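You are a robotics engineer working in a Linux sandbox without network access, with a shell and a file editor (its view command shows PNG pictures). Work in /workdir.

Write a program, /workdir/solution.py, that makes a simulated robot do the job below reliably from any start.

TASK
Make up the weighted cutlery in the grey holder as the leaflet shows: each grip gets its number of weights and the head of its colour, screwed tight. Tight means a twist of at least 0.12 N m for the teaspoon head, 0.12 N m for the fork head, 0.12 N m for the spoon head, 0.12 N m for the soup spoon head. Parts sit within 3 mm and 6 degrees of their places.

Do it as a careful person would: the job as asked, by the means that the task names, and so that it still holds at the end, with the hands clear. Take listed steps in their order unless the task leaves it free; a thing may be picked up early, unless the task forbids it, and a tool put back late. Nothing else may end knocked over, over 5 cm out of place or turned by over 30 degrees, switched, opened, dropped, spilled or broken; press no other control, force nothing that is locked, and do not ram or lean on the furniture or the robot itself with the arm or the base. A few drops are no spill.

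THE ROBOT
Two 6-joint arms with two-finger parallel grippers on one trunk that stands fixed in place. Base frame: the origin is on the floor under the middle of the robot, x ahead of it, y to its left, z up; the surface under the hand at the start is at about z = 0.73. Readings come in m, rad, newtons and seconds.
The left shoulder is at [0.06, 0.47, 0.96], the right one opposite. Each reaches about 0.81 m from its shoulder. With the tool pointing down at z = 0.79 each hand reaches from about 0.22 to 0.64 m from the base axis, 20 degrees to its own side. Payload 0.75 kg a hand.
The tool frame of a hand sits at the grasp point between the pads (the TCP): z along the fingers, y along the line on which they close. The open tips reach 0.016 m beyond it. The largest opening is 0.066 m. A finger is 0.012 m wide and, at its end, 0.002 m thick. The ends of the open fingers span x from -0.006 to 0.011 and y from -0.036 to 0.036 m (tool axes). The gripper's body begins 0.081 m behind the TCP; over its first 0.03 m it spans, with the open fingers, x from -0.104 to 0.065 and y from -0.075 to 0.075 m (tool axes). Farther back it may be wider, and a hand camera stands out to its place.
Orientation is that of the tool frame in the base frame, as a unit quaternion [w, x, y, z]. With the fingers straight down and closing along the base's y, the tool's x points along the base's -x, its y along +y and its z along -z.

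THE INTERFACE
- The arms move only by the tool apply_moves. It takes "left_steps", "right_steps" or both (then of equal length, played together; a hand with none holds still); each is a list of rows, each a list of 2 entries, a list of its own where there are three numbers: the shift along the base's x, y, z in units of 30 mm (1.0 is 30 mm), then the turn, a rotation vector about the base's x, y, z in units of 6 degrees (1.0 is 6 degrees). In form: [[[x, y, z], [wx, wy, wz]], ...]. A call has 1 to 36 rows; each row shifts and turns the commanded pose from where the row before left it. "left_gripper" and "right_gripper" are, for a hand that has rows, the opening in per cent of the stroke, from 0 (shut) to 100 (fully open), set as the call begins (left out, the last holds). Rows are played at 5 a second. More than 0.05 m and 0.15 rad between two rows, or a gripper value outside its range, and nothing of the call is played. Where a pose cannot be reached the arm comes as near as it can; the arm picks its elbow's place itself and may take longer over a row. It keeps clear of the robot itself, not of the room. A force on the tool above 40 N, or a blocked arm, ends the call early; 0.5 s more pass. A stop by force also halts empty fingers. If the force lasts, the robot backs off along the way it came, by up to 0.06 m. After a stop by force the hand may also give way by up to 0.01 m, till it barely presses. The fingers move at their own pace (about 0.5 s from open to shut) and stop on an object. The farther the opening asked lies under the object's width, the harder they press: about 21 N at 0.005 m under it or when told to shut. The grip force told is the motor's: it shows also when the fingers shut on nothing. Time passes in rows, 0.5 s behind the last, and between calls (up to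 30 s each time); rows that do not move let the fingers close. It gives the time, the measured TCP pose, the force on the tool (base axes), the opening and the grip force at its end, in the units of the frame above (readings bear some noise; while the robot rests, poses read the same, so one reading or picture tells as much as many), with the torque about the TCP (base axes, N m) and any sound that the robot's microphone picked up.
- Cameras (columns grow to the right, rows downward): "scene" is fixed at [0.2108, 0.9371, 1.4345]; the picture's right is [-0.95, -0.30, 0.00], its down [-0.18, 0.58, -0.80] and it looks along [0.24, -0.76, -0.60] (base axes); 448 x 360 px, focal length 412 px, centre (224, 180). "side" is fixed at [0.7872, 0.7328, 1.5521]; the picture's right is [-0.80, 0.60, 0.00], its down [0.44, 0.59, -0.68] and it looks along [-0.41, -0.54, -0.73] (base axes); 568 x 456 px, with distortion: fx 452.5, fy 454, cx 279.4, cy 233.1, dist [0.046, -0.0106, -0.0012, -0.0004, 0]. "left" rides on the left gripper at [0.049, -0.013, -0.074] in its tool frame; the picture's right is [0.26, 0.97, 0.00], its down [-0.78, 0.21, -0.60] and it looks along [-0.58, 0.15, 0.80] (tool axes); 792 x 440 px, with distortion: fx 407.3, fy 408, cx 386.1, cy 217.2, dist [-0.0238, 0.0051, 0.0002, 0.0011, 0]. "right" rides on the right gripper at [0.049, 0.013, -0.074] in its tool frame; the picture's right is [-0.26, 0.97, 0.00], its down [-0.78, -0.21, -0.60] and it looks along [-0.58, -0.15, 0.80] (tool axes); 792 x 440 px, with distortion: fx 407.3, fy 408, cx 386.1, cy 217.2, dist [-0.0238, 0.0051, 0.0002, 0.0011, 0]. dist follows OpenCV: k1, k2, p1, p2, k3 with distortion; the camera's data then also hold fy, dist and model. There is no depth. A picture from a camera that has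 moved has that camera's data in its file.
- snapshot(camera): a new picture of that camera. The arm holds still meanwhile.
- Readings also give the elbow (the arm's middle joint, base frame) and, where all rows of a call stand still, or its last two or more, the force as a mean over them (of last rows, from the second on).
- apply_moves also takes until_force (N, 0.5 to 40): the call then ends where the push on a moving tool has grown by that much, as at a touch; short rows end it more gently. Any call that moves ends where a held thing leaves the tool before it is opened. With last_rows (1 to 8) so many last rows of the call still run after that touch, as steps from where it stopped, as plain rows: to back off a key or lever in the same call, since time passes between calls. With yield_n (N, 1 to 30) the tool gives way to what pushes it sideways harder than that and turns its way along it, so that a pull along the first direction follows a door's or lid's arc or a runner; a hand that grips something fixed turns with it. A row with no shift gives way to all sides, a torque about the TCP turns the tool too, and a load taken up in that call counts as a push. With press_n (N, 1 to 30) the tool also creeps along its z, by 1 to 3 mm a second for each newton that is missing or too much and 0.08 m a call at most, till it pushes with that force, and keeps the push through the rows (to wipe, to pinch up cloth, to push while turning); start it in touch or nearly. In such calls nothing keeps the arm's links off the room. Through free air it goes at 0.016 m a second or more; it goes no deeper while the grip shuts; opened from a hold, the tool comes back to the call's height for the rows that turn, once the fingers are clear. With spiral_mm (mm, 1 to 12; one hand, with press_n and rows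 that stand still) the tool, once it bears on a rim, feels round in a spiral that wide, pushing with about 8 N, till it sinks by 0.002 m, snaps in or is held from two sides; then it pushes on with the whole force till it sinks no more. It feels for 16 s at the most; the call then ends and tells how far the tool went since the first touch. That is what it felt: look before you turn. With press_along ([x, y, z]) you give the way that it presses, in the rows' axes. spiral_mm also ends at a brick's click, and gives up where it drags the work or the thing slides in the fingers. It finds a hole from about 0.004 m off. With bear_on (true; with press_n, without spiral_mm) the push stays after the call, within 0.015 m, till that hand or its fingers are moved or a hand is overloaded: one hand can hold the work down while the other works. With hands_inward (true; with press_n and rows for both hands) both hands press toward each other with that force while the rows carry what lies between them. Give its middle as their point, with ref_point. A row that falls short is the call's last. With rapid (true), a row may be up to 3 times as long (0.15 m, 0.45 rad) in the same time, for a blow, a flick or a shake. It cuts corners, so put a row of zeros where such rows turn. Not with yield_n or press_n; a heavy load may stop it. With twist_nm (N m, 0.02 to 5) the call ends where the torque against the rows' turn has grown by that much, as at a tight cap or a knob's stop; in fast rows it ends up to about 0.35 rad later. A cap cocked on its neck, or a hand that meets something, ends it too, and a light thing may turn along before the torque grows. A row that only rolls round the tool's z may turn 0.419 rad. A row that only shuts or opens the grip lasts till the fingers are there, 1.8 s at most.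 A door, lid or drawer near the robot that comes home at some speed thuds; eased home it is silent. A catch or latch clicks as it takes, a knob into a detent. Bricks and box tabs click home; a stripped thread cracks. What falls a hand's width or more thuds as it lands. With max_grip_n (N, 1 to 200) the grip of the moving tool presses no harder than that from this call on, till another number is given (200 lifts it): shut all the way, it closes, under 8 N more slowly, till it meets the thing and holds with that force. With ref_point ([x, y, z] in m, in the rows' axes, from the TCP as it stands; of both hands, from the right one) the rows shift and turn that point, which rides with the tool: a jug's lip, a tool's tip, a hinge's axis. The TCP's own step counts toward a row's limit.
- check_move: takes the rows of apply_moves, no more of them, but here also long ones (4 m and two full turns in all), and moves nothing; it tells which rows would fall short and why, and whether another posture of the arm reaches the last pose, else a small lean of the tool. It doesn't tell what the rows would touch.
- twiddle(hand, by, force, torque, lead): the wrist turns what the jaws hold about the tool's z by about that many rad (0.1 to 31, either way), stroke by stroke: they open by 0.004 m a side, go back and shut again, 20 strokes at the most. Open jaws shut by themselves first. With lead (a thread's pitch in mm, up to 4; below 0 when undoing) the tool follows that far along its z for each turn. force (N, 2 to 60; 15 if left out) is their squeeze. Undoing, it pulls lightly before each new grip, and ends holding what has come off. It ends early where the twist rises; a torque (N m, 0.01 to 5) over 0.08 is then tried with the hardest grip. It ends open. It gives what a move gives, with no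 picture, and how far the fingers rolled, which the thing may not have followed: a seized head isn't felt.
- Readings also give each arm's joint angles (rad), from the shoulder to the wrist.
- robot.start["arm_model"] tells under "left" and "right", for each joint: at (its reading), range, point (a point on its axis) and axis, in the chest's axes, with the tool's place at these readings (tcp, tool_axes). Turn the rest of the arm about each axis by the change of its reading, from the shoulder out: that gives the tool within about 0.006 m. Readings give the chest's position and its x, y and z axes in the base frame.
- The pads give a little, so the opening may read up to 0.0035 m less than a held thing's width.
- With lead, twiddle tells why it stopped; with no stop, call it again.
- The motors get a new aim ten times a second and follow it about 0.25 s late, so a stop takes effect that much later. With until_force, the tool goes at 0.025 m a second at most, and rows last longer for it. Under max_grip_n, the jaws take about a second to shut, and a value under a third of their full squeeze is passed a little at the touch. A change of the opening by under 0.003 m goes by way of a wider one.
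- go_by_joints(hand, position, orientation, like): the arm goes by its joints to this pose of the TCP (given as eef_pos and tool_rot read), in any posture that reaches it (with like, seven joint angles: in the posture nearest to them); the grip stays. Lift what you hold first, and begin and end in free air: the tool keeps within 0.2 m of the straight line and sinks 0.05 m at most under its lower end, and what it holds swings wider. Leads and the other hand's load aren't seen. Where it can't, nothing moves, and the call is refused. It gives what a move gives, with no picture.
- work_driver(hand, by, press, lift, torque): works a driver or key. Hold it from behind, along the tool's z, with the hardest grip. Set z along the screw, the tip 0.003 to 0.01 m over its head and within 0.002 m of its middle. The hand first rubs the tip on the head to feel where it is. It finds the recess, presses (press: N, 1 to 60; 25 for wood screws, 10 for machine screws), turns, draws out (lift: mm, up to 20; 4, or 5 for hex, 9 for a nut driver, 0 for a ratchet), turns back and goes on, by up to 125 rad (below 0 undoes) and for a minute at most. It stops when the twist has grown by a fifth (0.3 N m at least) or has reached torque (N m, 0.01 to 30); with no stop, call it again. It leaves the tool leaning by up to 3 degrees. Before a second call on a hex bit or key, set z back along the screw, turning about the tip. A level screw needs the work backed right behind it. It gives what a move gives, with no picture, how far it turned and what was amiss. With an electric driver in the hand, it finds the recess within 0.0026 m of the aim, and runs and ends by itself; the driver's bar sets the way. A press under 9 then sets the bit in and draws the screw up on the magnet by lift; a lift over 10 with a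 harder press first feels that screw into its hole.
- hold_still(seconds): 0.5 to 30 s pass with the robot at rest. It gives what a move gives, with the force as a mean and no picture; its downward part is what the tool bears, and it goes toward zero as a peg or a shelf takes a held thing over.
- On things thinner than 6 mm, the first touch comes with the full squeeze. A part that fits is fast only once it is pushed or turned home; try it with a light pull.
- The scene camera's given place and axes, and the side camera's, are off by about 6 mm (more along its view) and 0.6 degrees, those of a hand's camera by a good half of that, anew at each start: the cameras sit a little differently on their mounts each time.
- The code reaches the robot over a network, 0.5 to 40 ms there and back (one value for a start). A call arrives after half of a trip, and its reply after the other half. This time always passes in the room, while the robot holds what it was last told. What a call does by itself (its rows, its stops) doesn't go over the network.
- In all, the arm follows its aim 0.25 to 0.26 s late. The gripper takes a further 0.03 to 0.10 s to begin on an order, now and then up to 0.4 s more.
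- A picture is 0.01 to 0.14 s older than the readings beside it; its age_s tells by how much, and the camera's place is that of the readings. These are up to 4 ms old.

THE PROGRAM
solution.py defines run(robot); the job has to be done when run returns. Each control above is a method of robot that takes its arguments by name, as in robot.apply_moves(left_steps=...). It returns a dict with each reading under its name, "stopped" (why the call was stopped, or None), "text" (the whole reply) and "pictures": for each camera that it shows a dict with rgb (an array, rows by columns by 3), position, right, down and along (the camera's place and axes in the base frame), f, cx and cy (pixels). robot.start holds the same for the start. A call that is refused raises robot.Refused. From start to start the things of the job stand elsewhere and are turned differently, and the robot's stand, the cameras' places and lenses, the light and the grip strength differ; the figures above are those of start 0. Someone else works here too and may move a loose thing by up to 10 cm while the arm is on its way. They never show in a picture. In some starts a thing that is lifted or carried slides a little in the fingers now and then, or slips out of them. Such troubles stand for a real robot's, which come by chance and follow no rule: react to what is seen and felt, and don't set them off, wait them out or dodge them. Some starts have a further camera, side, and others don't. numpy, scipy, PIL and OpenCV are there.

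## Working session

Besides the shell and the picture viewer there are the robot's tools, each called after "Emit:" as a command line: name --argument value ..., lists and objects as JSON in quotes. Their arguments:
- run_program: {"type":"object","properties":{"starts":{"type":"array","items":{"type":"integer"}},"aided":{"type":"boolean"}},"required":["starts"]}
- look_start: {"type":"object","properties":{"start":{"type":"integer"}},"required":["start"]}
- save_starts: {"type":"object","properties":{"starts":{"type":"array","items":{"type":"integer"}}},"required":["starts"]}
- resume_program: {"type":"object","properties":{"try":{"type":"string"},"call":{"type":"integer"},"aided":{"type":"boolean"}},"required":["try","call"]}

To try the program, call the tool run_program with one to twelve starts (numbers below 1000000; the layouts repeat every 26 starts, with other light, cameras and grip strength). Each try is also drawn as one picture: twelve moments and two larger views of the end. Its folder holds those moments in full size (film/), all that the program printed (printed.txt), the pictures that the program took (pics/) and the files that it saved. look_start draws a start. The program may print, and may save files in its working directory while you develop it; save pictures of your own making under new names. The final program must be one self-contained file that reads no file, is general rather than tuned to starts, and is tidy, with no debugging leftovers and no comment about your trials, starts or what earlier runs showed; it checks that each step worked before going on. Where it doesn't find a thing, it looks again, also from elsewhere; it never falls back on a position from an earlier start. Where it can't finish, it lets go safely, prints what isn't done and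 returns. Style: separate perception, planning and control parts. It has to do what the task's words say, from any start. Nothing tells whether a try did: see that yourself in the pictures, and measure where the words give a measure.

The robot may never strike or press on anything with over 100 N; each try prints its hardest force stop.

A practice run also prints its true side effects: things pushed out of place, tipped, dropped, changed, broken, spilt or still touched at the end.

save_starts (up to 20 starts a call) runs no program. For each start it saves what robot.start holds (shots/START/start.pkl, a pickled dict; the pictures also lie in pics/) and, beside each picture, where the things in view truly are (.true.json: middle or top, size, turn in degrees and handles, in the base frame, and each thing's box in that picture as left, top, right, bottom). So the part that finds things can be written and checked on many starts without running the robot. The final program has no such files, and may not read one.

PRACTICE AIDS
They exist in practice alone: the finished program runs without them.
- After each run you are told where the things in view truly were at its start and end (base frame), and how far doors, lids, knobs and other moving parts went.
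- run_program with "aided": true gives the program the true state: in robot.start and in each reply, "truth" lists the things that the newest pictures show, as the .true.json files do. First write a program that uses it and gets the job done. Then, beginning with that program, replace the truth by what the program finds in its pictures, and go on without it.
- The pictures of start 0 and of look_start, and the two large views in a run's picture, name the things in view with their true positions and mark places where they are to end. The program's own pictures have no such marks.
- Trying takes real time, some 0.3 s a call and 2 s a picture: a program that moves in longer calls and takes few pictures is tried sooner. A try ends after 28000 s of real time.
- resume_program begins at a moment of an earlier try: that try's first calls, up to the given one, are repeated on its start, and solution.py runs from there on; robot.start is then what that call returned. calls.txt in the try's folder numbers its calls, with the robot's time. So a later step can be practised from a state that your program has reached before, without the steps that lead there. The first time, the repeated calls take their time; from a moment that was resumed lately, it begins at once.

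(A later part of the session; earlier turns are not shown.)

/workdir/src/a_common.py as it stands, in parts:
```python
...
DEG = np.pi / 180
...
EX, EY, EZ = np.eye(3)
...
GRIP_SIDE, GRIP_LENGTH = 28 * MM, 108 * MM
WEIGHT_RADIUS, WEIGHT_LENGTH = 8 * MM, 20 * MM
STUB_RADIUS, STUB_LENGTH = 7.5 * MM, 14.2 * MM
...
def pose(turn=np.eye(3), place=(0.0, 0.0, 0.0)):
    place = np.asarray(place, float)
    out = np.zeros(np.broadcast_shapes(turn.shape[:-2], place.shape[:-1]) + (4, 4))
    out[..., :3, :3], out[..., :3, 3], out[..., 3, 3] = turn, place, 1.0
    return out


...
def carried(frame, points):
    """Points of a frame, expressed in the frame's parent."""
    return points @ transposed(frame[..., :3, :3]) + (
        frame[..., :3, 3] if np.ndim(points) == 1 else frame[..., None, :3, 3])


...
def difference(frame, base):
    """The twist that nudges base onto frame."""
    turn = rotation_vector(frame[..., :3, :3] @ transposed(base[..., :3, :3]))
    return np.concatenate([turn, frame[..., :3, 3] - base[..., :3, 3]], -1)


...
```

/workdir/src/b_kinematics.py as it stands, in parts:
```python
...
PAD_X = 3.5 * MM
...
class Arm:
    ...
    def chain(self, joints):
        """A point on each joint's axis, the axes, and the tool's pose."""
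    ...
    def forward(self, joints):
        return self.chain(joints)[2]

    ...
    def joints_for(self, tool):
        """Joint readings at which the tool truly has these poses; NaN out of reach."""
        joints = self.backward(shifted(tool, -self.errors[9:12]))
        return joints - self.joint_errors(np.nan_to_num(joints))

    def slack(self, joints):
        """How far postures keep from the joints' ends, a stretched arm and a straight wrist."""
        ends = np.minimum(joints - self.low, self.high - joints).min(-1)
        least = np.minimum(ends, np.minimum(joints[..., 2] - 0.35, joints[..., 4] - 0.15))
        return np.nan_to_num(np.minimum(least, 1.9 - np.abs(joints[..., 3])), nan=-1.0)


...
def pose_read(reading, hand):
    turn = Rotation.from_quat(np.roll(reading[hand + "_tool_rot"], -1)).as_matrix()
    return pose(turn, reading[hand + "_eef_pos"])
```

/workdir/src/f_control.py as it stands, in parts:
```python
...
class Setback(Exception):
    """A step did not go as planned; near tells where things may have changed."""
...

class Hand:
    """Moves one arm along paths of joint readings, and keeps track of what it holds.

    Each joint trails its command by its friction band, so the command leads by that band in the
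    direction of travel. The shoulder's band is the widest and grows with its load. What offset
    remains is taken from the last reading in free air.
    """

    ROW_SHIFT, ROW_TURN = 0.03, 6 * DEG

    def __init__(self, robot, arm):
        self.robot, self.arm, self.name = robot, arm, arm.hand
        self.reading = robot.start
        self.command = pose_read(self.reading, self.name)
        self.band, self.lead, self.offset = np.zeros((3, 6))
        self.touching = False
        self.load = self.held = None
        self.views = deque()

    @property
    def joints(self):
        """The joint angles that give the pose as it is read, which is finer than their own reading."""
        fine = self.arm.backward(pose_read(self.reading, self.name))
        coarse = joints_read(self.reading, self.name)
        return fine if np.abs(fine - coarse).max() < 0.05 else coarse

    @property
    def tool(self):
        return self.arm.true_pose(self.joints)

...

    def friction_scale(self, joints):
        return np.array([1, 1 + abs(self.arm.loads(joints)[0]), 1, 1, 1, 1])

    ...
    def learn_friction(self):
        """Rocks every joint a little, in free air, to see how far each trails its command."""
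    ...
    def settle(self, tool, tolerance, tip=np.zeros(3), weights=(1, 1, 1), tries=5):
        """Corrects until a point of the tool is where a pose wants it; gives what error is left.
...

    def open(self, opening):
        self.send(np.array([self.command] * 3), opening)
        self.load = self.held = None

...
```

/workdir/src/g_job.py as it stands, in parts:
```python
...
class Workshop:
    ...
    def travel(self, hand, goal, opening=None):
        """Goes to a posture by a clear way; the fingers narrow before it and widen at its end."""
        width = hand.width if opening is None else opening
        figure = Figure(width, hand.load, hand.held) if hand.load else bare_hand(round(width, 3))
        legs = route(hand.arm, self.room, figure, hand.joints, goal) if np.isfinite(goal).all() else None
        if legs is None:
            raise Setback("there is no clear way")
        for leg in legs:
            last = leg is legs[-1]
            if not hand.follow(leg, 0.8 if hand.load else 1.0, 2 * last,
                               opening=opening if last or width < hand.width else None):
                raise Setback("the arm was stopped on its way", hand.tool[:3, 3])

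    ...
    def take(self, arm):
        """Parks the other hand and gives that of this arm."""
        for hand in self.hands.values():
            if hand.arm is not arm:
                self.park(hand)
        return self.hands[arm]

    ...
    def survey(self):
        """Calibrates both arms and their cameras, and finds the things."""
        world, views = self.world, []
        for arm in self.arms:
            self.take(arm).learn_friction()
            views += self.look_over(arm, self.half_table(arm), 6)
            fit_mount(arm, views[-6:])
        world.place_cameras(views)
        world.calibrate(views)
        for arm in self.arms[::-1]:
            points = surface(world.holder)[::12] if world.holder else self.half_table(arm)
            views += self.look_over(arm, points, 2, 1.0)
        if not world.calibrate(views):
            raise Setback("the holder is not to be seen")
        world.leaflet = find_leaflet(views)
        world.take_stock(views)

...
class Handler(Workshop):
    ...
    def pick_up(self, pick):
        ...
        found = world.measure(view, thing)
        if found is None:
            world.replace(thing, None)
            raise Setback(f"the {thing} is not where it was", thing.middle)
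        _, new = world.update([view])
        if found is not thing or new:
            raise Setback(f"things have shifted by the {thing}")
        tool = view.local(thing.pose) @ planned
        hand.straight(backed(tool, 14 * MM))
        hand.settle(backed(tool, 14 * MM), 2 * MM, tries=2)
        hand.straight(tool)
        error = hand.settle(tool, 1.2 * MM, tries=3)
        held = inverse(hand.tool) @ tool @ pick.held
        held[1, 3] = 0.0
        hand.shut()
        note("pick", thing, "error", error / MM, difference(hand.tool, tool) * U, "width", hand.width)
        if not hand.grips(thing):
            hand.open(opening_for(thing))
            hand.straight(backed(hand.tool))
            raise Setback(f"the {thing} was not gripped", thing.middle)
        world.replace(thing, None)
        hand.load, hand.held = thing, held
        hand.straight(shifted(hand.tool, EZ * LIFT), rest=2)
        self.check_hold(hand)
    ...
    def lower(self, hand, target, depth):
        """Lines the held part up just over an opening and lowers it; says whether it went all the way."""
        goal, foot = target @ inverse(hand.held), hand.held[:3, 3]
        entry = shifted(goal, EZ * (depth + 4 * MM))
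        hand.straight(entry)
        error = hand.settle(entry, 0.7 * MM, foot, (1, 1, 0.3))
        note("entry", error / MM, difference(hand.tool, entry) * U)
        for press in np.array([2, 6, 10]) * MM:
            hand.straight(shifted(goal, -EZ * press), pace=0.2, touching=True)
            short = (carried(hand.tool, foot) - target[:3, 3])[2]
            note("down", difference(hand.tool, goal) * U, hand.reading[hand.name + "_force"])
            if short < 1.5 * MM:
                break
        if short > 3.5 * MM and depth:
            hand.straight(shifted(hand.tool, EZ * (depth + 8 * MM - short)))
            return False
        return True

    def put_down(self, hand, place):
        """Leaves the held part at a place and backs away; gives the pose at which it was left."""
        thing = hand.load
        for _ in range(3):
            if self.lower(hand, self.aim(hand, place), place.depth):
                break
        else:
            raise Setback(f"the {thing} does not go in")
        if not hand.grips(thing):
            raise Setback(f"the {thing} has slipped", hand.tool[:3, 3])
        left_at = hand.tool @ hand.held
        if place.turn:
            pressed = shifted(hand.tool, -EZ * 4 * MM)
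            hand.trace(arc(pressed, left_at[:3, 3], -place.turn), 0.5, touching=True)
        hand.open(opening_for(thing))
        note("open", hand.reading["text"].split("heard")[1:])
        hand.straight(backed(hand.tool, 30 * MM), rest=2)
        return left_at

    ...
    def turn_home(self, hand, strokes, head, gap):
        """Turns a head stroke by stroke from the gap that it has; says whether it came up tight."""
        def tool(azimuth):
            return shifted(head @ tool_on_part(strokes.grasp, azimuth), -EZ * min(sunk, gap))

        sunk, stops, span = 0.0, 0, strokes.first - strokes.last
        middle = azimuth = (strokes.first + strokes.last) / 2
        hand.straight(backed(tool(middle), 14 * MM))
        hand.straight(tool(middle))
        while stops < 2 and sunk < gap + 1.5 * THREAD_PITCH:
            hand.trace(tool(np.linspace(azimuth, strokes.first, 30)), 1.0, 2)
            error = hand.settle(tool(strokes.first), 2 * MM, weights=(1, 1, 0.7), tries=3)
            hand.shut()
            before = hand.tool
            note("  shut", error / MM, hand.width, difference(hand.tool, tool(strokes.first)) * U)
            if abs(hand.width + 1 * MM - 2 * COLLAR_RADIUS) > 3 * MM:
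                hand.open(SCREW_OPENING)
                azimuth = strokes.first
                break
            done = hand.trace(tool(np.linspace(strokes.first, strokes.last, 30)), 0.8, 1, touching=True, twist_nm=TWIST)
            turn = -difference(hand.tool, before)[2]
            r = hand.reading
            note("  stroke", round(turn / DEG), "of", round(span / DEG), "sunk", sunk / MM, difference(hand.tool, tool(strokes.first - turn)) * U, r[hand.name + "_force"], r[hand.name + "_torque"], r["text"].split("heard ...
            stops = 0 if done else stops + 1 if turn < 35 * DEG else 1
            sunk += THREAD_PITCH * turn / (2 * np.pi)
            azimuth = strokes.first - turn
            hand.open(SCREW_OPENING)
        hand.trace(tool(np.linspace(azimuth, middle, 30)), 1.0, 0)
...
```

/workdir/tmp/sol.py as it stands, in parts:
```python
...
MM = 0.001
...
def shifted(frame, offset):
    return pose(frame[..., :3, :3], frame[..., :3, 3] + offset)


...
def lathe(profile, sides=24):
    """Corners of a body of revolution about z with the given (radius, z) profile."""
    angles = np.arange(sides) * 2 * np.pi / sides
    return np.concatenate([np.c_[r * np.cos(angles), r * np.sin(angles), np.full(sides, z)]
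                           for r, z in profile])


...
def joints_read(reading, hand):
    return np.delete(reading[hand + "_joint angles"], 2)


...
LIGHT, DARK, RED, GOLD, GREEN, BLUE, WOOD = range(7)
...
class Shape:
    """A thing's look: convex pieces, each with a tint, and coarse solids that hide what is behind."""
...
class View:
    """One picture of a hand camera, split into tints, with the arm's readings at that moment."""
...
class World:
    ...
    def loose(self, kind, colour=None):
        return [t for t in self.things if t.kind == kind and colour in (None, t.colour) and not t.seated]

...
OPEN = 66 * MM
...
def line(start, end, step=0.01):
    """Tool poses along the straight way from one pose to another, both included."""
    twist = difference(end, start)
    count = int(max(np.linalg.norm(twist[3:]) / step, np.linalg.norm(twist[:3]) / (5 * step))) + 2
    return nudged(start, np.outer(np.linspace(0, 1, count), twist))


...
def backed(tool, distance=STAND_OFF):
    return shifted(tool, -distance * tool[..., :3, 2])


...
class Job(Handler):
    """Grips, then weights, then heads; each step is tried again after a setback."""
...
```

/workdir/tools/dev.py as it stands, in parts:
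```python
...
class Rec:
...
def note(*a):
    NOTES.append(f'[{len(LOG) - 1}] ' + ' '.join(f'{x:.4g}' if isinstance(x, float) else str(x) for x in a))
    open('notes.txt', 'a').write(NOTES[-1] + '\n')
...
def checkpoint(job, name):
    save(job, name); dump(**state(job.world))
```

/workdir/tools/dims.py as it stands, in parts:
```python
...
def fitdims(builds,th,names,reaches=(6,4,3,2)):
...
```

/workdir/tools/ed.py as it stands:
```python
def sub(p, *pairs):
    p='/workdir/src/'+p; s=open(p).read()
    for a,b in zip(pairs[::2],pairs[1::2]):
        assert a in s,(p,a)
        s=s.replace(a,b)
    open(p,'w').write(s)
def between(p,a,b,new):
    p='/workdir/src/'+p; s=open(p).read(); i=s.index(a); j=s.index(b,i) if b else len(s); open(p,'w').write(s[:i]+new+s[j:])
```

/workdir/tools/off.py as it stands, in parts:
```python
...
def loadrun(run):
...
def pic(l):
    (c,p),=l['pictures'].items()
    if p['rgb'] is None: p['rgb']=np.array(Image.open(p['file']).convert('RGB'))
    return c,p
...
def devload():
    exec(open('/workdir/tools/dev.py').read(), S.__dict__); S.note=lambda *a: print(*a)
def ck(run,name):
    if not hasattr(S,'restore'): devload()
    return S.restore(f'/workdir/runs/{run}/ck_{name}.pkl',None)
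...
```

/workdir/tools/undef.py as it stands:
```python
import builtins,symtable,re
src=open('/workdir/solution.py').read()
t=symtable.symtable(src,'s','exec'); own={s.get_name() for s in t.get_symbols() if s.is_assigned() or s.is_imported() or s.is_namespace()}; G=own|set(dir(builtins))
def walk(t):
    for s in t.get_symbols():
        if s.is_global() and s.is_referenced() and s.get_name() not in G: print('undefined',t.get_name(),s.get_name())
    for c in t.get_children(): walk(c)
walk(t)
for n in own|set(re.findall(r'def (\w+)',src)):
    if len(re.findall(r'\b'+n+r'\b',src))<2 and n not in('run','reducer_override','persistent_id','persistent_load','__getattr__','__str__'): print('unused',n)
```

View /workdir/tmp/v.png

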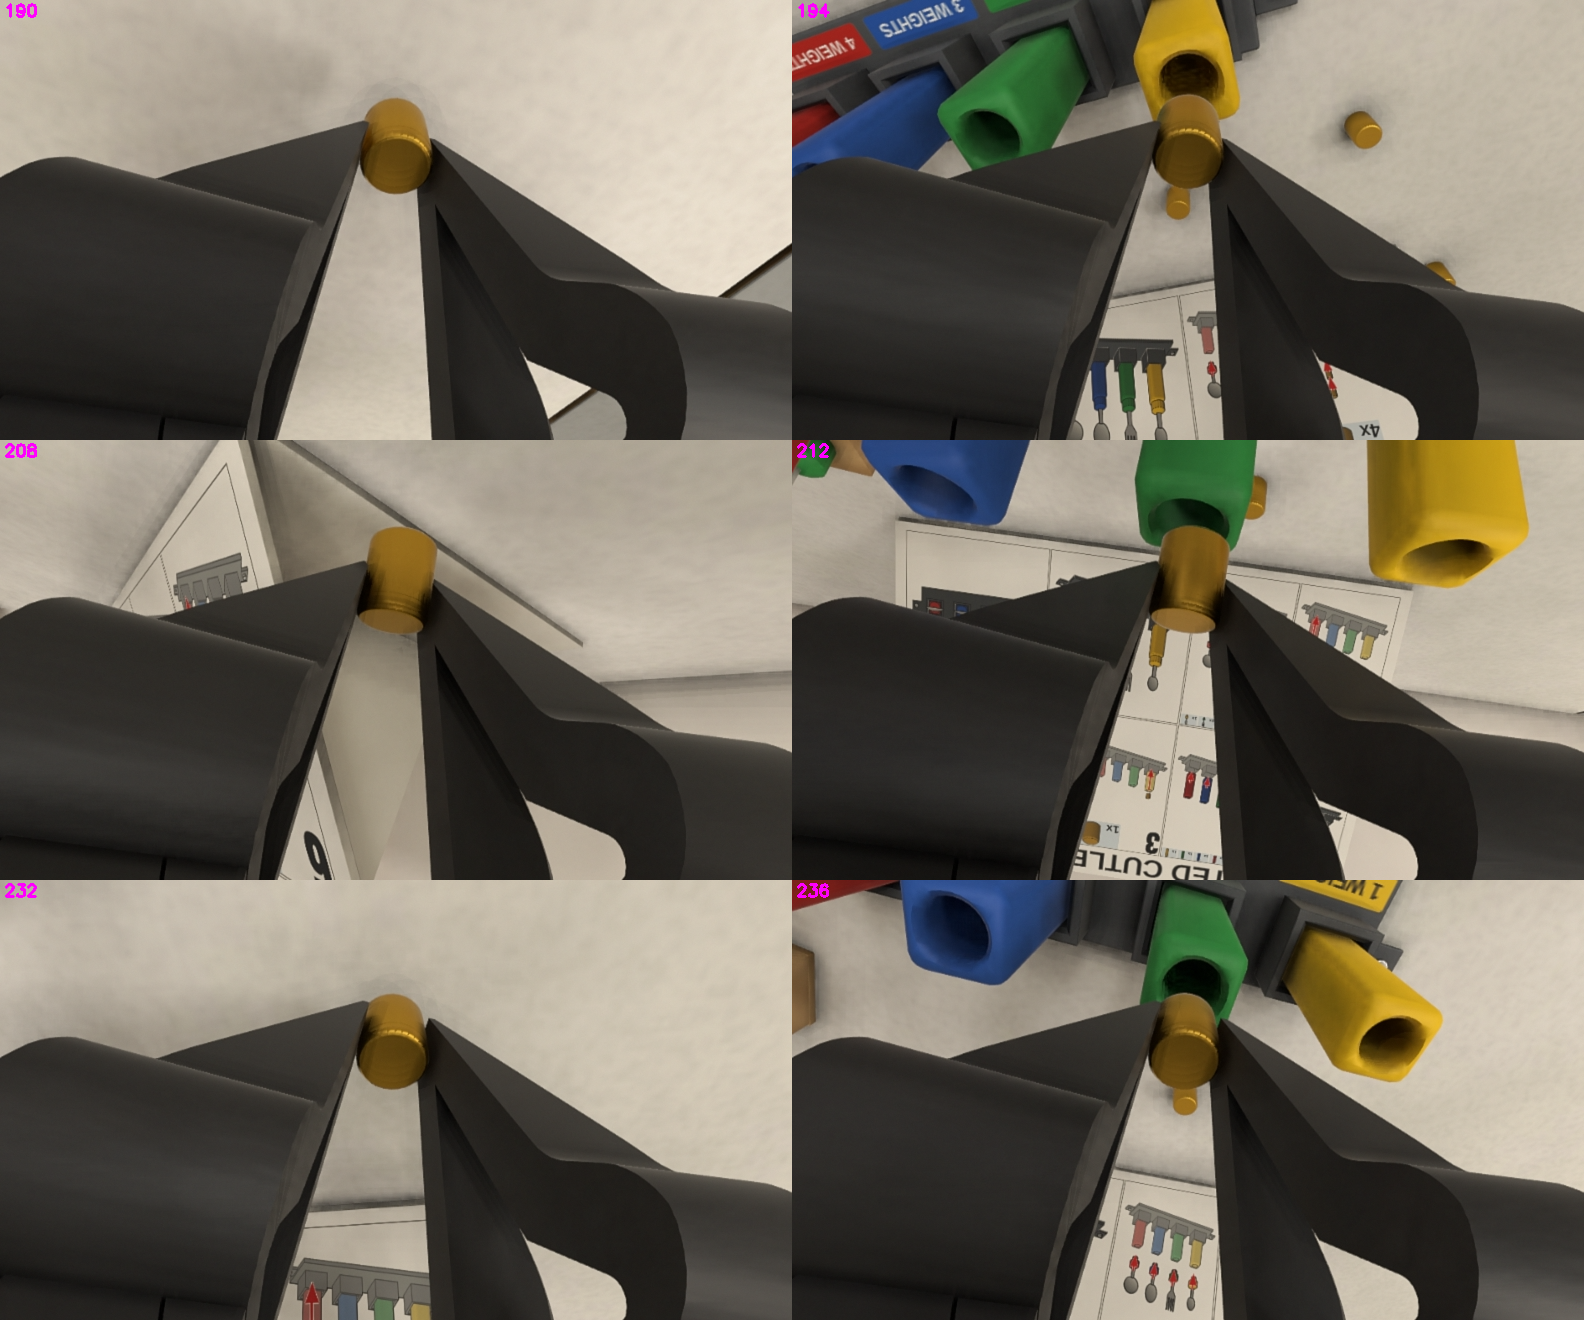

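```bash
cd /workdir && cat > tmp/s10.py <<'E'
from dims import *
devload()
items=[]
for run,name in (('012_start22','weight_blue3'),('012_start12','grip_red'),('012_start3','grip_green')):
    job,_=ck(run,name); w=job.world; L,X=loadrun(run)
    snaps={tuple(np.round(joints_read(l,list(l['pictures'])[0]),3)):l for l in L[1:] if l['call']=='snapshot'}
    for s in w.sightings:
        if s.thing.kind=='weight' and s.relative[2,3]<0.22:
            l=snaps[tuple(np.round(s.view.joints,3))]; c,p=pic(l); v=View(w.arms[c],l,p)
            items.append((v,s.view.camera,s.thing.pose))
print(len(items))
def builds(th):
    r,h,c=th[:3]*MM
    sh=Shape([(lathe([(r - c, 0), (r, c), (r, h - c), (r - c, h)],48), GOLD)])
    return [(sh,shifted(P,[th[3+2*k]*MM,th[4+2*k]*MM,0]),[(v,cam)]) for k,(v,cam,P) in enumerate(items)]
th=fitdims(builds,np.r_[8,20,1,np.zeros(2*len(items)),0.],['r','h','c'],(5,3))
print('swell',th[-1])
E
time ./py tmp/s10.py
```

```text
28
5 n 1555 med 0.191
3 n 1517 med 0.166
r=7.57 h=19.73 c=0.77
swell -0.48669786560265726
real	0m11.385s
user	0m12.021s
sys	0m0.592s
```

```bash
cd /workdir && cp -r src tmp/src_v1 && cat > tmp/p1.py <<'E'
from ed import *
sub('a_common.py','WEIGHT_RADIUS, WEIGHT_LENGTH = 8 * MM, 20 * MM','WEIGHT_RADIUS, WEIGHT_LENGTH = 7.5 * MM, 19.6 * MM')
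sub('b_kinematics.py','joints[..., 2] - 0.35','joints[..., 2] - 0.45')
between('f_control.py','class Hand:','    @property\n    def joints',
'''class Hand:
    """Moves one arm along paths of joint readings, and keeps track of what it holds.

    Each joint sags under its load and trails its command by a band of friction, so the command leads
    by both. The elbow sticks and jumps, so the last millimetres are left to the wrist and shoulder.
    """

    ROW_SHIFT, ROW_TURN, ROW_LIMITS = 0.03, 6 * DEG, (0.145, 0.048)
    BAND = np.array([3.0, 2.1, 3.1, 3.0, 2.5, 3.0]) * 1e-3
    BAND_PER_LOAD = np.array([0, 1.8, 1.3, 0, 0, 0]) * 1e-3
    SAG_PER_LOAD = np.array([0, 2.9, 2.7, 0, 0, 0]) * 1e-3

    def __init__(self, robot, arm):
        self.robot, self.arm, self.name = robot, arm, arm.hand
        self.reading = robot.start
        self.aim, self.way = self.joints, np.zeros(6)
        self.command = self.command_for(self.aim, self.way)
        self.load = self.held = None
        self.views = deque()

''')
between('f_control.py','    def friction_scale','    def open(',
'''    def command_for(self, joints, way):
        """The pose to command for a posture that each joint reaches going its way: -1, 0 or 1."""
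        loads = np.zeros_like(joints)
        loads[..., [1, 2, 4]] = self.arm.loads(joints)
        return self.arm.forward(joints + way * (self.BAND + self.BAND_PER_LOAD * np.abs(loads))
                                - self.SAG_PER_LOAD * loads)

    def send(self, poses, opening=None, **options):
        """Plays commanded poses as rows; says whether they all ran."""
        if opening is not None:
            options[self.name + "_gripper"] = float(np.clip(100 * opening / OPEN, 0, 100))
        twists = difference(poses, np.r_[self.command[None], poses[:-1]])
        pieces = (np.linalg.norm(twists.reshape(-1, 2, 3), axis=2) // self.ROW_LIMITS).max(1).astype(int) + 1
        rows = [[(twist[3:] / self.ROW_SHIFT).tolist(), (twist[:3] / self.ROW_TURN).tolist()]
                for twist in np.repeat(twists / pieces[:, None], pieces, 0)]
        self.command = poses[-1]
        for first in range(0, len(rows), 36):
            self.reading = self.robot.apply_moves(**{self.name + "_steps": rows[first:first + 36]}, **options)
            if self.reading["stopped"] or "out of reach" in self.reading["text"]:
                self.aim, self.command = self.joints, pose_read(self.reading, self.name)
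                note("STOP", self.reading["stopped"] or "out of reach")
                return False
        return True

    def play(self, aims, rest, **options):
        """Aims at postures row by row, then rests for some rows; says whether they all ran."""
        ways = []
        for aim in aims:
            self.way = np.where(np.abs(aim - self.aim) > 0.0005, np.sign(aim - self.aim), self.way)
            self.aim = aim
            ways.append(self.way)
        poses = self.command_for(aims, np.array(ways))
        return self.send(np.r_[poses, poses[[-1] * rest]], **options)

    def follow(self, path, pace=1.0, rest=0, **options):
        """Goes along a path that begins where the arm is; at pace 1 a row is 40 mm or 7.5 degrees."""
        self.aim = self.joints
        path = np.r_[self.aim[None], path[1:]]
        tools = self.arm.forward(path)
        steps = np.linalg.norm(difference(tools[1:], tools[:-1]).reshape(-1, 2, 3), axis=2)
        run = np.r_[0, np.cumsum((steps / [7.5 * DEG, 0.04]).max(1))] / pace + 1e-9
        count = int(np.ceil(run[-1])) + 2 * (run[-1] > 1.5)
        speeds = np.minimum(np.minimum(np.arange(count), np.arange(count)[::-1]) + 1, 3)
        at = run[-1] * np.cumsum(speeds) / speeds.sum()
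        return self.play(np.transpose([np.interp(at, run, angles) for angles in path.T]), rest, **options)

    def trace(self, tools, pace, rest=3, **options):
        """Goes through true poses of the tool; says whether it got to the end."""
        path = self.arm.joints_for(tools)
        if not np.isfinite(path[1:]).all():
            raise Setback("a pose is out of reach")
        return self.follow(path, pace, rest, **options)

    def straight(self, tool, pace=0.5, rest=3):
        if not self.trace(line(self.tool, tool, 0.005), pace, rest):
            raise Setback("the hand was stopped", self.tool[:3, 3])

    def adjust(self, change, rows=1):
        """Moves some joints on by a little and leaves the others' commands as they are."""
        if not self.play(self.aim + np.outer(np.linspace(0, 1, rows + 1)[1:], change), 3):
            raise Setback("the hand was stopped", self.tool[:3, 3])

    def levers(self, tip):
        """Where a point of the tool is, and how it moves with each joint."""
        points, axes, _ = self.arm.chain(self.joints)
        place = carried(self.tool, tip)
        return place, np.cross(axes, place - points).T

    def line_up(self, tip, target, tolerance, tries=5):
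        """Bends the wrist until the shoulder alone would lower a point of the tool onto a target.

        Gives by how much it would still miss.
        """
        for attempt in range(tries + 1):
            place, levers = self.levers(tip)
            error = target - place
            miss = np.linalg.norm(error - levers[:, 1] * error[2] / levers[2, 1])
            used = [1, 3 if np.sin(self.joints[4]) > 0.4 else 0, 4]
            change = np.zeros(6)
            change[used] = np.linalg.lstsq(levers[:, used], error, rcond=0.03)[0]
            change[1] = 0.0
            change = np.where(np.abs(change) < 0.0015, 0.0, np.clip(0.85 * change, -0.04, 0.04))
            if miss < tolerance or attempt == tries or not change.any():
                return miss
            self.adjust(change)

    def dip(self, tip, level, press=0.0, tries=3):
        """Lowers a point of the tool to a level by the shoulder alone; gives by how much it stays above."""
        for attempt in range(tries + 1):
            place, levers = self.levers(tip)
            short = place[2] - level
            if short < 1.2 * MM or attempt == tries:
                return short
            self.adjust(np.eye(6)[1] * (short + press) / -levers[2, 1], 2)

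    def home_in(self, tool, tolerance):
        """Brings the pads from nearby onto a pose."""
        pads = np.array([PAD_X, 0, 8 * MM])
        target = carried(tool, pads)
        self.line_up(pads, target, tolerance, 2)
        self.dip(pads, target[2], tries=2)

    def shut(self):
        self.send(np.array([self.command] * 4), 0.0)

''')
sub('g_job.py','''            self.take(arm).learn_friction()
''','',
'''        hand.straight(backed(tool, 14 * MM))
        hand.settle(backed(tool, 14 * MM), 2 * MM, tries=2)
        hand.straight(tool)
        error = hand.settle(tool, 1.2 * MM, tries=3)
''','''        hand.straight(shifted(tool, EZ * 3 * MM))
        note("arrive", difference(hand.tool, tool) * U)
        hand.home_in(tool, 1.3 * MM)
''','"error", error / MM, ','',
''', -place.turn), 0.5, touching=True)''',''', -place.turn), 0.5)''',
'''        hand.straight(backed(tool(middle), 14 * MM))
        hand.straight(tool(middle))
''','''        hand.straight(tool(middle), rest=0)
''',
'''            hand.trace(tool(np.linspace(azimuth, strokes.first, 30)), 1.0, 2)
            error = hand.settle(tool(strokes.first), 2 * MM, weights=(1, 1, 0.7), tries=3)
''','''            hand.trace(shifted(tool(np.linspace(azimuth, strokes.first, 30)), EZ * 2 * MM), 1.0, 2)
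            hand.home_in(tool(strokes.first), 2.5 * MM)
''','error / MM, hand.width','hand.width','0.8, 1, touching=True, twist_nm','0.8, 1, twist_nm')
between('g_job.py','        entry = shifted(goal, EZ * (depth + 4','    def put_down',
'''        mouth, inside = target[:3, 3] + EZ * depth, min(depth, 8 * MM)
        hand.straight(shifted(goal, EZ * (depth + 7 * MM)))
        note("arrive", difference(hand.tool, goal) * U)
        miss = hand.line_up(foot, mouth, 0.7 * MM if depth else 3 * MM)
        short = hand.dip(foot, mouth[2] - inside, 1 * MM)
        note("in", miss / MM, short / MM, (carried(hand.tool, foot) - mouth) / MM, difference(hand.tool, goal)[:3] / DEG, hand.reading[hand.name + "_force"])
        if depth > inside and short < 3.5 * MM:
            hand.straight(goal, pace=0.25)
            short = hand.dip(foot, target[2, 3], 1 * MM)
            note("down", difference(hand.tool, goal) * U, hand.reading[hand.name + "_force"])
        if short > 3.5 * MM and depth:
            hand.straight(shifted(hand.tool, EZ * (mouth[2] + 8 * MM - carried(hand.tool, foot)[2])))
            return False
        return True

''')
E
./py tmp/p1.py && cat > tmp/surv.py <<'E'
def run(robot):
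    robot = Rec(robot); job = Job(robot)
    job.survey(); checkpoint(job, 'survey')
    w = job.world
    print([len(w.loose(k)) for k in ('grip', 'weight', 'head', 'rack')], [str(t) for t in w.things if not t.upright], 'cpu %.0f' % time.process_time())
E
python3 tools/build.py tools/dev.py tmp/surv.py; python3 tools/undef.py
```

```text
2132 lines
unused aligning
unused traceback
unused wrapped
unused restore
unused finish
unused os
unused copy
```

Emit:
run_program --starts '[1,2,4,5,6,7,8,9,10]' --aided true

```text
start 1: the program ran to its end; ended at 75 s after 35 calls; force stops 0; side effects: none; picture: runs/014_start1/film.png
truly, at the start (base frame, m): cutlery grip middle [0.43, 0.33, 0.784], turned 118.0 degrees; grip weight middle [0.683, -0.28, 0.74], turned -88.0 degrees; cutlery grip middle [0.347, 0.186, 0.784], turned -10.0 degrees; grip weight middle [0.575, 0.088, 0.74], turned 152.0 degrees; grip weight middle [0.456, -0.213, 0.74], turned -68.0 degrees; cutlery grip middle [0.397, 0.059, 0.784], turned -133.0 degrees; grip weight middle [0.481, 0.282, 0.74], turned -14.0 degrees; grip weight middle [0.442, -0.418, 0.74], turned -167.0 degrees; grip weight middle [0.522, 0.16, 0.74], turned 100.0 degrees; cutlery grip middle [0.455, 0.034, 0.784], turned -41.0 degrees; grip weight middle [0.401, -0.018, 0.74], turned 16.0 degrees; grip weight middle [0.639, 0.205, 0.74], turned -143.0 degrees; grip weight middle [0.586, -0.169, 0.74], turned -162.0 degrees; grip weight middle [0.638, 0.402, 0.74], turned -55.0 degrees; teaspoon head middle [0.398, -0.187, 0.781], turned -124.0 degrees; fork head middle [0.634, -0.252, 0.799], turned -90.0 degrees
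truly, at the end (base frame, m): cutlery grip middle [0.43, 0.33, 0.784], turned 118.0 degrees; grip weight middle [0.683, -0.28, 0.74], turned -88.0 degrees; cutlery grip middle [0.347, 0.186, 0.784], turned -10.0 degrees; grip weight middle [0.575, 0.088, 0.74], turned 152.0 degrees; grip weight middle [0.456, -0.213, 0.74], turned -68.0 degrees; cutlery grip middle [0.397, 0.059, 0.784], turned -133.0 degrees; grip weight middle [0.481, 0.282, 0.74], turned -14.0 degrees; grip weight middle [0.442, -0.418, 0.74], turned -167.0 degrees; grip weight middle [0.522, 0.16, 0.74], turned 100.0 degrees; cutlery grip middle [0.455, 0.034, 0.784], turned -41.0 degrees; grip weight middle [0.401, -0.018, 0.74], turned 16.0 degrees; grip weight middle [0.639, 0.205, 0.74], turned -143.0 degrees; grip weight middle [0.586, -0.169, 0.74], turned -162.0 degrees; grip weight middle [0.638, 0.402, 0.74], turned -55.0 degrees; teaspoon head middle [0.398, -0.187, 0.781], turned -124.0 degrees; fork head middle [0.634, -0.252, 0.799], turned -90.0 degrees
[4, 10, 4, 1] [] cpu 47

start 2: the program ran to its end; ended at 79 s after 35 calls; force stops 0; side effects: none; picture: runs/014_start2/film.png
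truly, at the start (base frame, m): cutlery grip middle [0.406, 0.216, 0.784], turned -126.0 degrees; grip weight middle [0.42, -0.095, 0.74], turned 137.0 degrees; cutlery grip middle [0.494, 0.286, 0.784], turned 40.0 degrees; grip weight middle [0.601, 0.011, 0.74], turned -40.0 degrees; grip weight middle [0.58, -0.072, 0.74], turned 71.0 degrees; cutlery grip middle [0.504, 0.35, 0.784], turned 10.0 degrees; grip weight middle [0.639, 0.309, 0.74], turned -49.0 degrees; grip weight middle [0.743, -0.413, 0.74], turned -120.0 degrees; grip weight middle [0.375, 0.124, 0.74], turned -160.0 degrees; cutlery grip middle [0.601, 0.065, 0.784], turned 109.0 degrees; grip weight middle [0.339, -0.124, 0.74], turned 68.0 degrees; grip weight middle [0.563, 0.12, 0.74], turned 11.0 degrees; grip weight middle [0.368, -0.24, 0.74], turned -124.0 degrees; grip weight middle [0.437, 0.046, 0.74], turned -29.0 degrees; teaspoon head middle [0.517, -0.211, 0.781], turned -88.0 degrees; fork head middle [0.591, -0.143, 0.799], turned -93.0 degrees
truly, at the end (base frame, m): cutlery grip middle [0.406, 0.216, 0.784], turned -126.0 degrees; grip weight middle [0.42, -0.095, 0.74], turned 137.0 degrees; cutlery grip middle [0.494, 0.286, 0.784], turned 40.0 degrees; grip weight middle [0.601, 0.011, 0.74], turned -40.0 degrees; grip weight middle [0.58, -0.072, 0.74], turned 71.0 degrees; cutlery grip middle [0.504, 0.35, 0.784], turned 10.0 degrees; grip weight middle [0.639, 0.309, 0.74], turned -49.0 degrees; grip weight middle [0.743, -0.413, 0.74], turned -120.0 degrees; grip weight middle [0.375, 0.124, 0.74], turned -160.0 degrees; cutlery grip middle [0.601, 0.065, 0.784], turned 109.0 degrees; grip weight middle [0.339, -0.124, 0.74], turned 68.0 degrees; grip weight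 middle [0.563, 0.12, 0.74], turned 11.0 degrees; grip weight middle [0.368, -0.24, 0.74], turned -124.0 degrees; grip weight middle [0.437, 0.046, 0.74], turned -29.0 degrees; teaspoon head middle [0.517, -0.211, 0.781], turned -88.0 degrees; fork head middle [0.591, -0.143, 0.799], turned -93.0 degrees
[4, 10, 4, 1] [] cpu 48

start 4: the program ran to its end; ended at 82 s after 35 calls; force stops 0; side effects: none; picture: runs/014_start4/film.png
truly, at the start (base frame, m): cutlery grip middle [0.355, 0.244, 0.784], turned 152.0 degrees; grip weight middle [0.407, 0.096, 0.74], turned 18.0 degrees; cutlery grip middle [0.385, 0.394, 0.784], turned 178.0 degrees; grip weight middle [0.671, 0.128, 0.74], turned 93.0 degrees; grip weight middle [0.4, -0.031, 0.74], turned -72.0 degrees; cutlery grip middle [0.701, 0.519, 0.784], turned -25.0 degrees; grip weight middle [0.445, 0.312, 0.74], turned 111.0 degrees; grip weight middle [0.43, -0.161, 0.74], turned 79.0 degrees; grip weight middle [0.632, 0.485, 0.74], turned -8.0 degrees; cutlery grip middle [0.426, 0.187, 0.784], turned -85.0 degrees; grip weight middle [0.536, -0.342, 0.74], turned -50.0 degrees; grip weight middle [0.519, 0.538, 0.74], turned -78.0 degrees; grip weight middle [0.586, -0.349, 0.74], turned -161.0 degrees; grip weight middle [0.579, 0.241, 0.74], turned -34.0 degrees; teaspoon head middle [0.606, 0.074, 0.781], turned -146.0 degrees; fork head middle [0.59, -0.094, 0.799], turned -91.0 degrees
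truly, at the end (base frame, m): cutlery grip middle [0.355, 0.244, 0.784], turned 152.0 degrees; grip weight middle [0.407, 0.096, 0.74], turned 18.0 degrees; cutlery grip middle [0.385, 0.394, 0.784], turned 178.0 degrees; grip weight middle [0.671, 0.128, 0.74], turned 93.0 degrees; grip weight middle [0.4, -0.031, 0.74], turned -72.0 degrees; cutlery grip middle [0.701, 0.519, 0.784], turned -25.0 degrees; grip weight middle [0.445, 0.312, 0.74], turned 111.0 degrees; grip weight middle [0.43, -0.161, 0.74], turned 79.0 degrees; grip weight middle [0.632, 0.485, 0.74], turned -8.0 degrees; cutlery grip middle [0.426, 0.187, 0.784], turned -85.0 degrees; grip weight middle [0.536, -0.342, 0.74], turned -50.0 degrees; grip weight middle [0.519, 0.538, 0.74], turned -78.0 degrees; grip weight middle [0.586, -0.349, 0.74], turned -161.0 degrees; grip weight middle [0.579, 0.241, 0.74], turned -34.0 degrees; teaspoon head middle [0.606, 0.074, 0.781], turned -146.0 degrees; fork head middle [0.59, -0.094, 0.799], turned -91.0 degrees
[4, 10, 4, 1] [] cpu 45

start 5: the program ran to its end; ended at 82 s after 35 calls; force stops 0; side effects: none; picture: runs/014_start5/film.png
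truly, at the start (base frame, m): cutlery grip middle [0.45, 0.23, 0.784], turned 82.0 degrees; grip weight middle [0.444, -0.237, 0.74], turned -51.0 degrees; cutlery grip middle [0.443, 0.312, 0.784], turned -126.0 degrees; grip weight middle [0.27, 0.078, 0.74], turned -176.0 degrees; grip weight middle [0.669, -0.131, 0.74], turned -46.0 degrees; cutlery grip middle [0.603, 0.079, 0.784], turned -126.0 degrees; grip weight middle [0.73, 0.347, 0.74], turned -86.0 degrees; grip weight middle [0.586, -0.023, 0.74], turned -66.0 degrees; grip weight middle [0.354, 0.065, 0.74], turned -166.0 degrees; cutlery grip middle [0.35, 0.305, 0.784], turned -117.0 degrees; grip weight middle [0.433, -0.051, 0.74], turned -22.0 degrees; grip weight middle [0.574, 0.326, 0.74], turned 32.0 degrees; grip weight middle [0.586, 0.028, 0.74], turned 12.0 degrees; grip weight middle [0.581, 0.199, 0.74], turned 75.0 degrees; teaspoon head middle [0.666, 0.048, 0.781], turned -11.0 degrees; fork head middle [0.524, -0.221, 0.799], turned -86.0 degrees
truly, at the end (base frame, m): cutlery grip middle [0.45, 0.23, 0.784], turned 82.0 degrees; grip weight middle [0.444, -0.237, 0.74], turned -51.0 degrees; cutlery grip middle [0.443, 0.312, 0.784], turned -126.0 degrees; grip weight middle [0.27, 0.078, 0.74], turned -176.0 degrees; grip weight middle [0.669, -0.131, 0.74], turned -46.0 degrees; cutlery grip middle [0.603, 0.079, 0.784], turned -126.0 degrees; grip weight middle [0.73, 0.347, 0.74], turned -86.0 degrees; grip weight middle [0.586, -0.023, 0.74], turned -66.0 degrees; grip weight middle [0.354, 0.065, 0.74], turned -166.0 degrees; cutlery grip middle [0.35, 0.305, 0.784], turned -117.0 degrees; grip weight middle [0.433, -0.051, 0.74], turned -22.0 degrees; grip weight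 middle [0.574, 0.326, 0.74], turned 32.0 degrees; grip weight middle [0.586, 0.028, 0.74], turned 12.0 degrees; grip weight middle [0.581, 0.199, 0.74], turned 75.0 degrees; teaspoon head middle [0.666, 0.048, 0.781], turned -11.0 degrees; fork head middle [0.524, -0.221, 0.799], turned -86.0 degrees
[4, 10, 4, 1] [] cpu 43

start 6: the program ran to its end; ended at 78 s after 35 calls; force stops 0; side effects: none; picture: runs/014_start6/film.png
truly, at the start (base frame, m): cutlery grip middle [0.397, 0.319, 0.784], turned 174.0 degrees; grip weight middle [0.666, -0.207, 0.74], turned -81.0 degrees; cutlery grip middle [0.397, 0.401, 0.784], turned -22.0 degrees; grip weight middle [0.469, 0.256, 0.74], turned 149.0 degrees; grip weight middle [0.358, -0.053, 0.74], turned 84.0 degrees; cutlery grip middle [0.333, 0.023, 0.784], turned 167.0 degrees; grip weight middle [0.543, 0.056, 0.74], turned -87.0 degrees; grip weight middle [0.339, -0.253, 0.74], turned -36.0 degrees; grip weight middle [0.54, 0.354, 0.74], turned -81.0 degrees; cutlery grip middle [0.526, 0.204, 0.784], turned 103.0 degrees; grip weight middle [0.627, -0.212, 0.74], turned 34.0 degrees; grip weight middle [0.308, 0.276, 0.74], turned -150.0 degrees; grip weight middle [0.538, -0.056, 0.74], turned 155.0 degrees; grip weight middle [0.495, 0.427, 0.74], turned -11.0 degrees; teaspoon head middle [0.389, 0.028, 0.781], turned -105.0 degrees; fork head middle [0.527, -0.186, 0.799], turned -83.0 degrees
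truly, at the end (base frame, m): cutlery grip middle [0.397, 0.319, 0.784], turned 174.0 degrees; grip weight middle [0.666, -0.207, 0.74], turned -81.0 degrees; cutlery grip middle [0.397, 0.401, 0.784], turned -22.0 degrees; grip weight middle [0.469, 0.256, 0.74], turned 149.0 degrees; grip weight middle [0.358, -0.053, 0.74], turned 84.0 degrees; cutlery grip middle [0.333, 0.023, 0.784], turned 167.0 degrees; grip weight middle [0.543, 0.056, 0.74], turned -87.0 degrees; grip weight middle [0.339, -0.253, 0.74], turned -36.0 degrees; grip weight middle [0.54, 0.354, 0.74], turned -81.0 degrees; cutlery grip middle [0.526, 0.204, 0.784], turned 103.0 degrees; grip weight middle [0.627, -0.212, 0.74], turned 34.0 degrees; grip weight middle [0.308, 0.276, 0.74], turned -150.0 degrees; grip weight middle [0.538, -0.056, 0.74], turned 155.0 degrees; grip weight middle [0.495, 0.427, 0.74], turned -11.0 degrees; teaspoon head middle [0.389, 0.028, 0.781], turned -105.0 degrees; fork head middle [0.527, -0.186, 0.799], turned -83.0 degrees
[4, 10, 4, 1] [] cpu 46

start 7: the program ran to its end; ended at 81 s after 35 calls; force stops 0; side effects: none; picture: runs/014_start7/film.png
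truly, at the start (base frame, m): cutlery grip middle [0.401, 0.175, 0.784], turned -114.0 degrees; grip weight middle [0.422, -0.219, 0.74], turned 57.0 degrees; cutlery grip middle [0.507, 0.371, 0.784], turned 30.0 degrees; grip weight middle [0.476, 0.183, 0.74], turned 19.0 degrees; grip weight middle [0.602, -0.462, 0.74], turned -21.0 degrees; cutlery grip middle [0.519, -0.156, 0.784], turned -90.0 degrees; grip weight middle [0.554, 0.235, 0.74], turned 99.0 degrees; grip weight middle [0.39, -0.002, 0.74], turned -127.0 degrees; grip weight middle [0.381, 0.1, 0.74], turned -90.0 degrees; cutlery grip middle [0.54, 0.464, 0.784], turned 16.0 degrees; grip weight middle [0.591, 0.067, 0.74], turned 64.0 degrees; grip weight middle [0.578, -0.031, 0.74], turned -81.0 degrees; grip weight middle [0.349, -0.034, 0.74], turned -33.0 degrees; grip weight middle [0.517, 0.042, 0.74], turned -43.0 degrees; teaspoon head middle [0.657, -0.282, 0.781], turned -17.0 degrees; fork head middle [0.578, -0.179, 0.799], turned -87.0 degrees
truly, at the end (base frame, m): cutlery grip middle [0.401, 0.175, 0.784], turned -114.0 degrees; grip weight middle [0.422, -0.219, 0.74], turned 57.0 degrees; cutlery grip middle [0.507, 0.371, 0.784], turned 30.0 degrees; grip weight middle [0.476, 0.183, 0.74], turned 19.0 degrees; grip weight middle [0.602, -0.462, 0.74], turned -21.0 degrees; cutlery grip middle [0.519, -0.156, 0.784], turned -90.0 degrees; grip weight middle [0.554, 0.235, 0.74], turned 99.0 degrees; grip weight middle [0.39, -0.002, 0.74], turned -127.0 degrees; grip weight middle [0.381, 0.1, 0.74], turned -90.0 degrees; cutlery grip middle [0.54, 0.464, 0.784], turned 16.0 degrees; grip weight middle [0.591, 0.067, 0.74], turned 64.0 degrees; grip weight middle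 [0.578, -0.031, 0.74], turned -81.0 degrees; grip weight middle [0.349, -0.034, 0.74], turned -33.0 degrees; grip weight middle [0.517, 0.042, 0.74], turned -43.0 degrees; teaspoon head middle [0.657, -0.282, 0.781], turned -17.0 degrees; fork head middle [0.578, -0.179, 0.799], turned -87.0 degrees
[4, 10, 4, 1] [] cpu 45

start 8: the program ran to its end; ended at 83 s after 35 calls; force stops 0; side effects: none; picture: runs/014_start8/film.png
truly, at the start (base frame, m): cutlery grip middle [0.506, 0.358, 0.784], turned 97.0 degrees; grip weight middle [0.236, 0.068, 0.74], turned 32.0 degrees; cutlery grip middle [0.314, 0.46, 0.784], turned -116.0 degrees; grip weight middle [0.348, 0.151, 0.74], turned -178.0 degrees; grip weight middle [0.34, 0.238, 0.74], turned -41.0 degrees; cutlery grip middle [0.469, 0.457, 0.784], turned -107.0 degrees; grip weight middle [0.582, 0.279, 0.74], turned -92.0 degrees; grip weight middle [0.304, -0.166, 0.74], turned -26.0 degrees; grip weight middle [0.234, 0.172, 0.74], turned -124.0 degrees; cutlery grip middle [0.575, 0.36, 0.784], turned 39.0 degrees; grip weight middle [0.439, -0.056, 0.74], turned 120.0 degrees; grip weight middle [0.534, 0.273, 0.74], turned 59.0 degrees; grip weight middle [0.512, -0.234, 0.74], turned 48.0 degrees; grip weight middle [0.568, 0.611, 0.74], turned -123.0 degrees; teaspoon head middle [0.345, 0.098, 0.744], turned -96.0 degrees; fork head middle [0.569, -0.062, 0.799], turned -91.0 degrees
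truly, at the end (base frame, m): cutlery grip middle [0.506, 0.358, 0.784], turned 97.0 degrees; grip weight middle [0.236, 0.068, 0.74], turned 32.0 degrees; cutlery grip middle [0.314, 0.46, 0.784], turned -116.0 degrees; grip weight middle [0.348, 0.151, 0.74], turned -178.0 degrees; grip weight middle [0.34, 0.238, 0.74], turned -41.0 degrees; cutlery grip middle [0.469, 0.457, 0.784], turned -107.0 degrees; grip weight middle [0.582, 0.279, 0.74], turned -92.0 degrees; grip weight middle [0.304, -0.166, 0.74], turned -26.0 degrees; grip weight middle [0.234, 0.172, 0.74], turned -124.0 degrees; cutlery grip middle [0.575, 0.36, 0.784], turned 39.0 degrees; grip weight middle [0.439, -0.056, 0.74], turned 120.0 degrees; grip weight middle [0.534, 0.273, 0.74], turned 59.0 degrees; grip weight middle [0.512, -0.234, 0.74], turned 48.0 degrees; grip weight middle [0.568, 0.611, 0.74], turned -123.0 degrees; teaspoon head middle [0.345, 0.098, 0.744], turned -96.0 degrees; fork head middle [0.569, -0.062, 0.799], turned -91.0 degrees
[4, 10, 4, 1] ['yellow head'] cpu 37

start 9: the program ran to its end; ended at 80 s after 35 calls; force stops 0; side effects: none; picture: runs/014_start9/film.png
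truly, at the start (base frame, m): cutlery grip middle [0.48, 0.361, 0.784], turned 57.0 degrees; grip weight middle [0.461, -0.38, 0.74], turned 116.0 degrees; cutlery grip middle [0.557, 0.149, 0.784], turned 11.0 degrees; grip weight middle [0.677, 0.383, 0.74], turned 88.0 degrees; grip weight middle [0.605, 0.051, 0.74], turned 73.0 degrees; cutlery grip middle [0.427, 0.367, 0.784], turned -79.0 degrees; grip weight middle [0.569, 0.081, 0.74], turned 170.0 degrees; grip weight middle [0.311, -0.34, 0.74], turned 12.0 degrees; grip weight middle [0.491, 0.276, 0.74], turned 82.0 degrees; cutlery grip middle [0.275, 0.123, 0.784], turned 42.0 degrees; grip weight middle [0.566, -0.081, 0.74], turned -95.0 degrees; grip weight middle [0.345, 0.096, 0.74], turned -94.0 degrees; grip weight middle [0.328, -0.059, 0.74], turned 8.0 degrees; grip weight middle [0.497, 0.217, 0.74], turned -117.0 degrees; teaspoon head middle [0.744, -0.303, 0.781], turned 124.0 degrees; fork head middle [0.61, -0.152, 0.799], turned -91.0 degrees
truly, at the end (base frame, m): cutlery grip middle [0.48, 0.361, 0.784], turned 57.0 degrees; grip weight middle [0.461, -0.38, 0.74], turned 116.0 degrees; cutlery grip middle [0.557, 0.149, 0.784], turned 11.0 degrees; grip weight middle [0.677, 0.383, 0.74], turned 88.0 degrees; grip weight middle [0.605, 0.051, 0.74], turned 73.0 degrees; cutlery grip middle [0.427, 0.367, 0.784], turned -79.0 degrees; grip weight middle [0.569, 0.081, 0.74], turned 170.0 degrees; grip weight middle [0.311, -0.34, 0.74], turned 12.0 degrees; grip weight middle [0.491, 0.276, 0.74], turned 82.0 degrees; cutlery grip middle [0.275, 0.123, 0.784], turned 42.0 degrees; grip weight middle [0.566, -0.081, 0.74], turned -95.0 degrees; grip weight middle [0.345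, 0.096, 0.74], turned -94.0 degrees; grip weight middle [0.328, -0.059, 0.74], turned 8.0 degrees; grip weight middle [0.497, 0.217, 0.74], turned -117.0 degrees; teaspoon head middle [0.744, -0.303, 0.781], turned 124.0 degrees; fork head middle [0.61, -0.152, 0.799], turned -91.0 degrees
[4, 10, 4, 1] ['red head'] cpu 43

start 10: the program ran to its end; ended at 76 s after 35 calls; force stops 0; side effects: none; picture: runs/014_start10/film.png
truly, at the start (base frame, m): cutlery grip middle [0.452, 0.405, 0.784], turned 92.0 degrees; grip weight middle [0.666, -0.115, 0.74], turned 124.0 degrees; cutlery grip middle [0.332, 0.414, 0.784], turned -171.0 degrees; grip weight middle [0.624, 0.383, 0.74], turned 161.0 degrees; grip weight middle [0.381, 0.041, 0.74], turned 82.0 degrees; cutlery grip middle [0.57, 0.077, 0.784], turned 69.0 degrees; grip weight middle [0.329, 0.101, 0.74], turned -102.0 degrees; grip weight middle [0.336, -0.039, 0.74], turned -96.0 degrees; grip weight middle [0.376, 0.13, 0.74], turned -43.0 degrees; cutlery grip middle [0.571, 0.475, 0.784], turned 175.0 degrees; grip weight middle [0.612, 0.122, 0.74], turned -133.0 degrees; grip weight middle [0.651, 0.341, 0.74], turned -27.0 degrees; grip weight middle [0.447, -0.104, 0.74], turned 158.0 degrees; grip weight middle [0.627, 0.187, 0.74], turned -104.0 degrees; teaspoon head middle [0.53, -0.289, 0.781], turned -172.0 degrees; fork head middle [0.587, -0.043, 0.799], turned -108.0 degrees
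truly, at the end (base frame, m): cutlery grip middle [0.452, 0.405, 0.784], turned 92.0 degrees; grip weight middle [0.666, -0.115, 0.74], turned 124.0 degrees; cutlery grip middle [0.332, 0.414, 0.784], turned -171.0 degrees; grip weight middle [0.624, 0.383, 0.74], turned 161.0 degrees; grip weight middle [0.381, 0.041, 0.74], turned 82.0 degrees; cutlery grip middle [0.57, 0.077, 0.784], turned 69.0 degrees; grip weight middle [0.329, 0.101, 0.74], turned -102.0 degrees; grip weight middle [0.336, -0.039, 0.74], turned -96.0 degrees; grip weight middle [0.376, 0.13, 0.74], turned -43.0 degrees; cutlery grip middle [0.571, 0.475, 0.784], turned 175.0 degrees; grip weight middle [0.612, 0.122, 0.74], turned -133.0 degrees; grip weight middle [0.651, 0.341, 0.74], turned -27.0 degrees; grip weight middle [0.447, -0.104, 0.74], turned 158.0 degrees; grip weight middle [0.627, 0.187, 0.74], turned -104.0 degrees; teaspoon head middle [0.53, -0.289, 0.781], turned -172.0 degrees; fork head middle [0.587, -0.043, 0.799], turned -108.0 degrees
[4, 10, 4, 1] [] cpu 46
```

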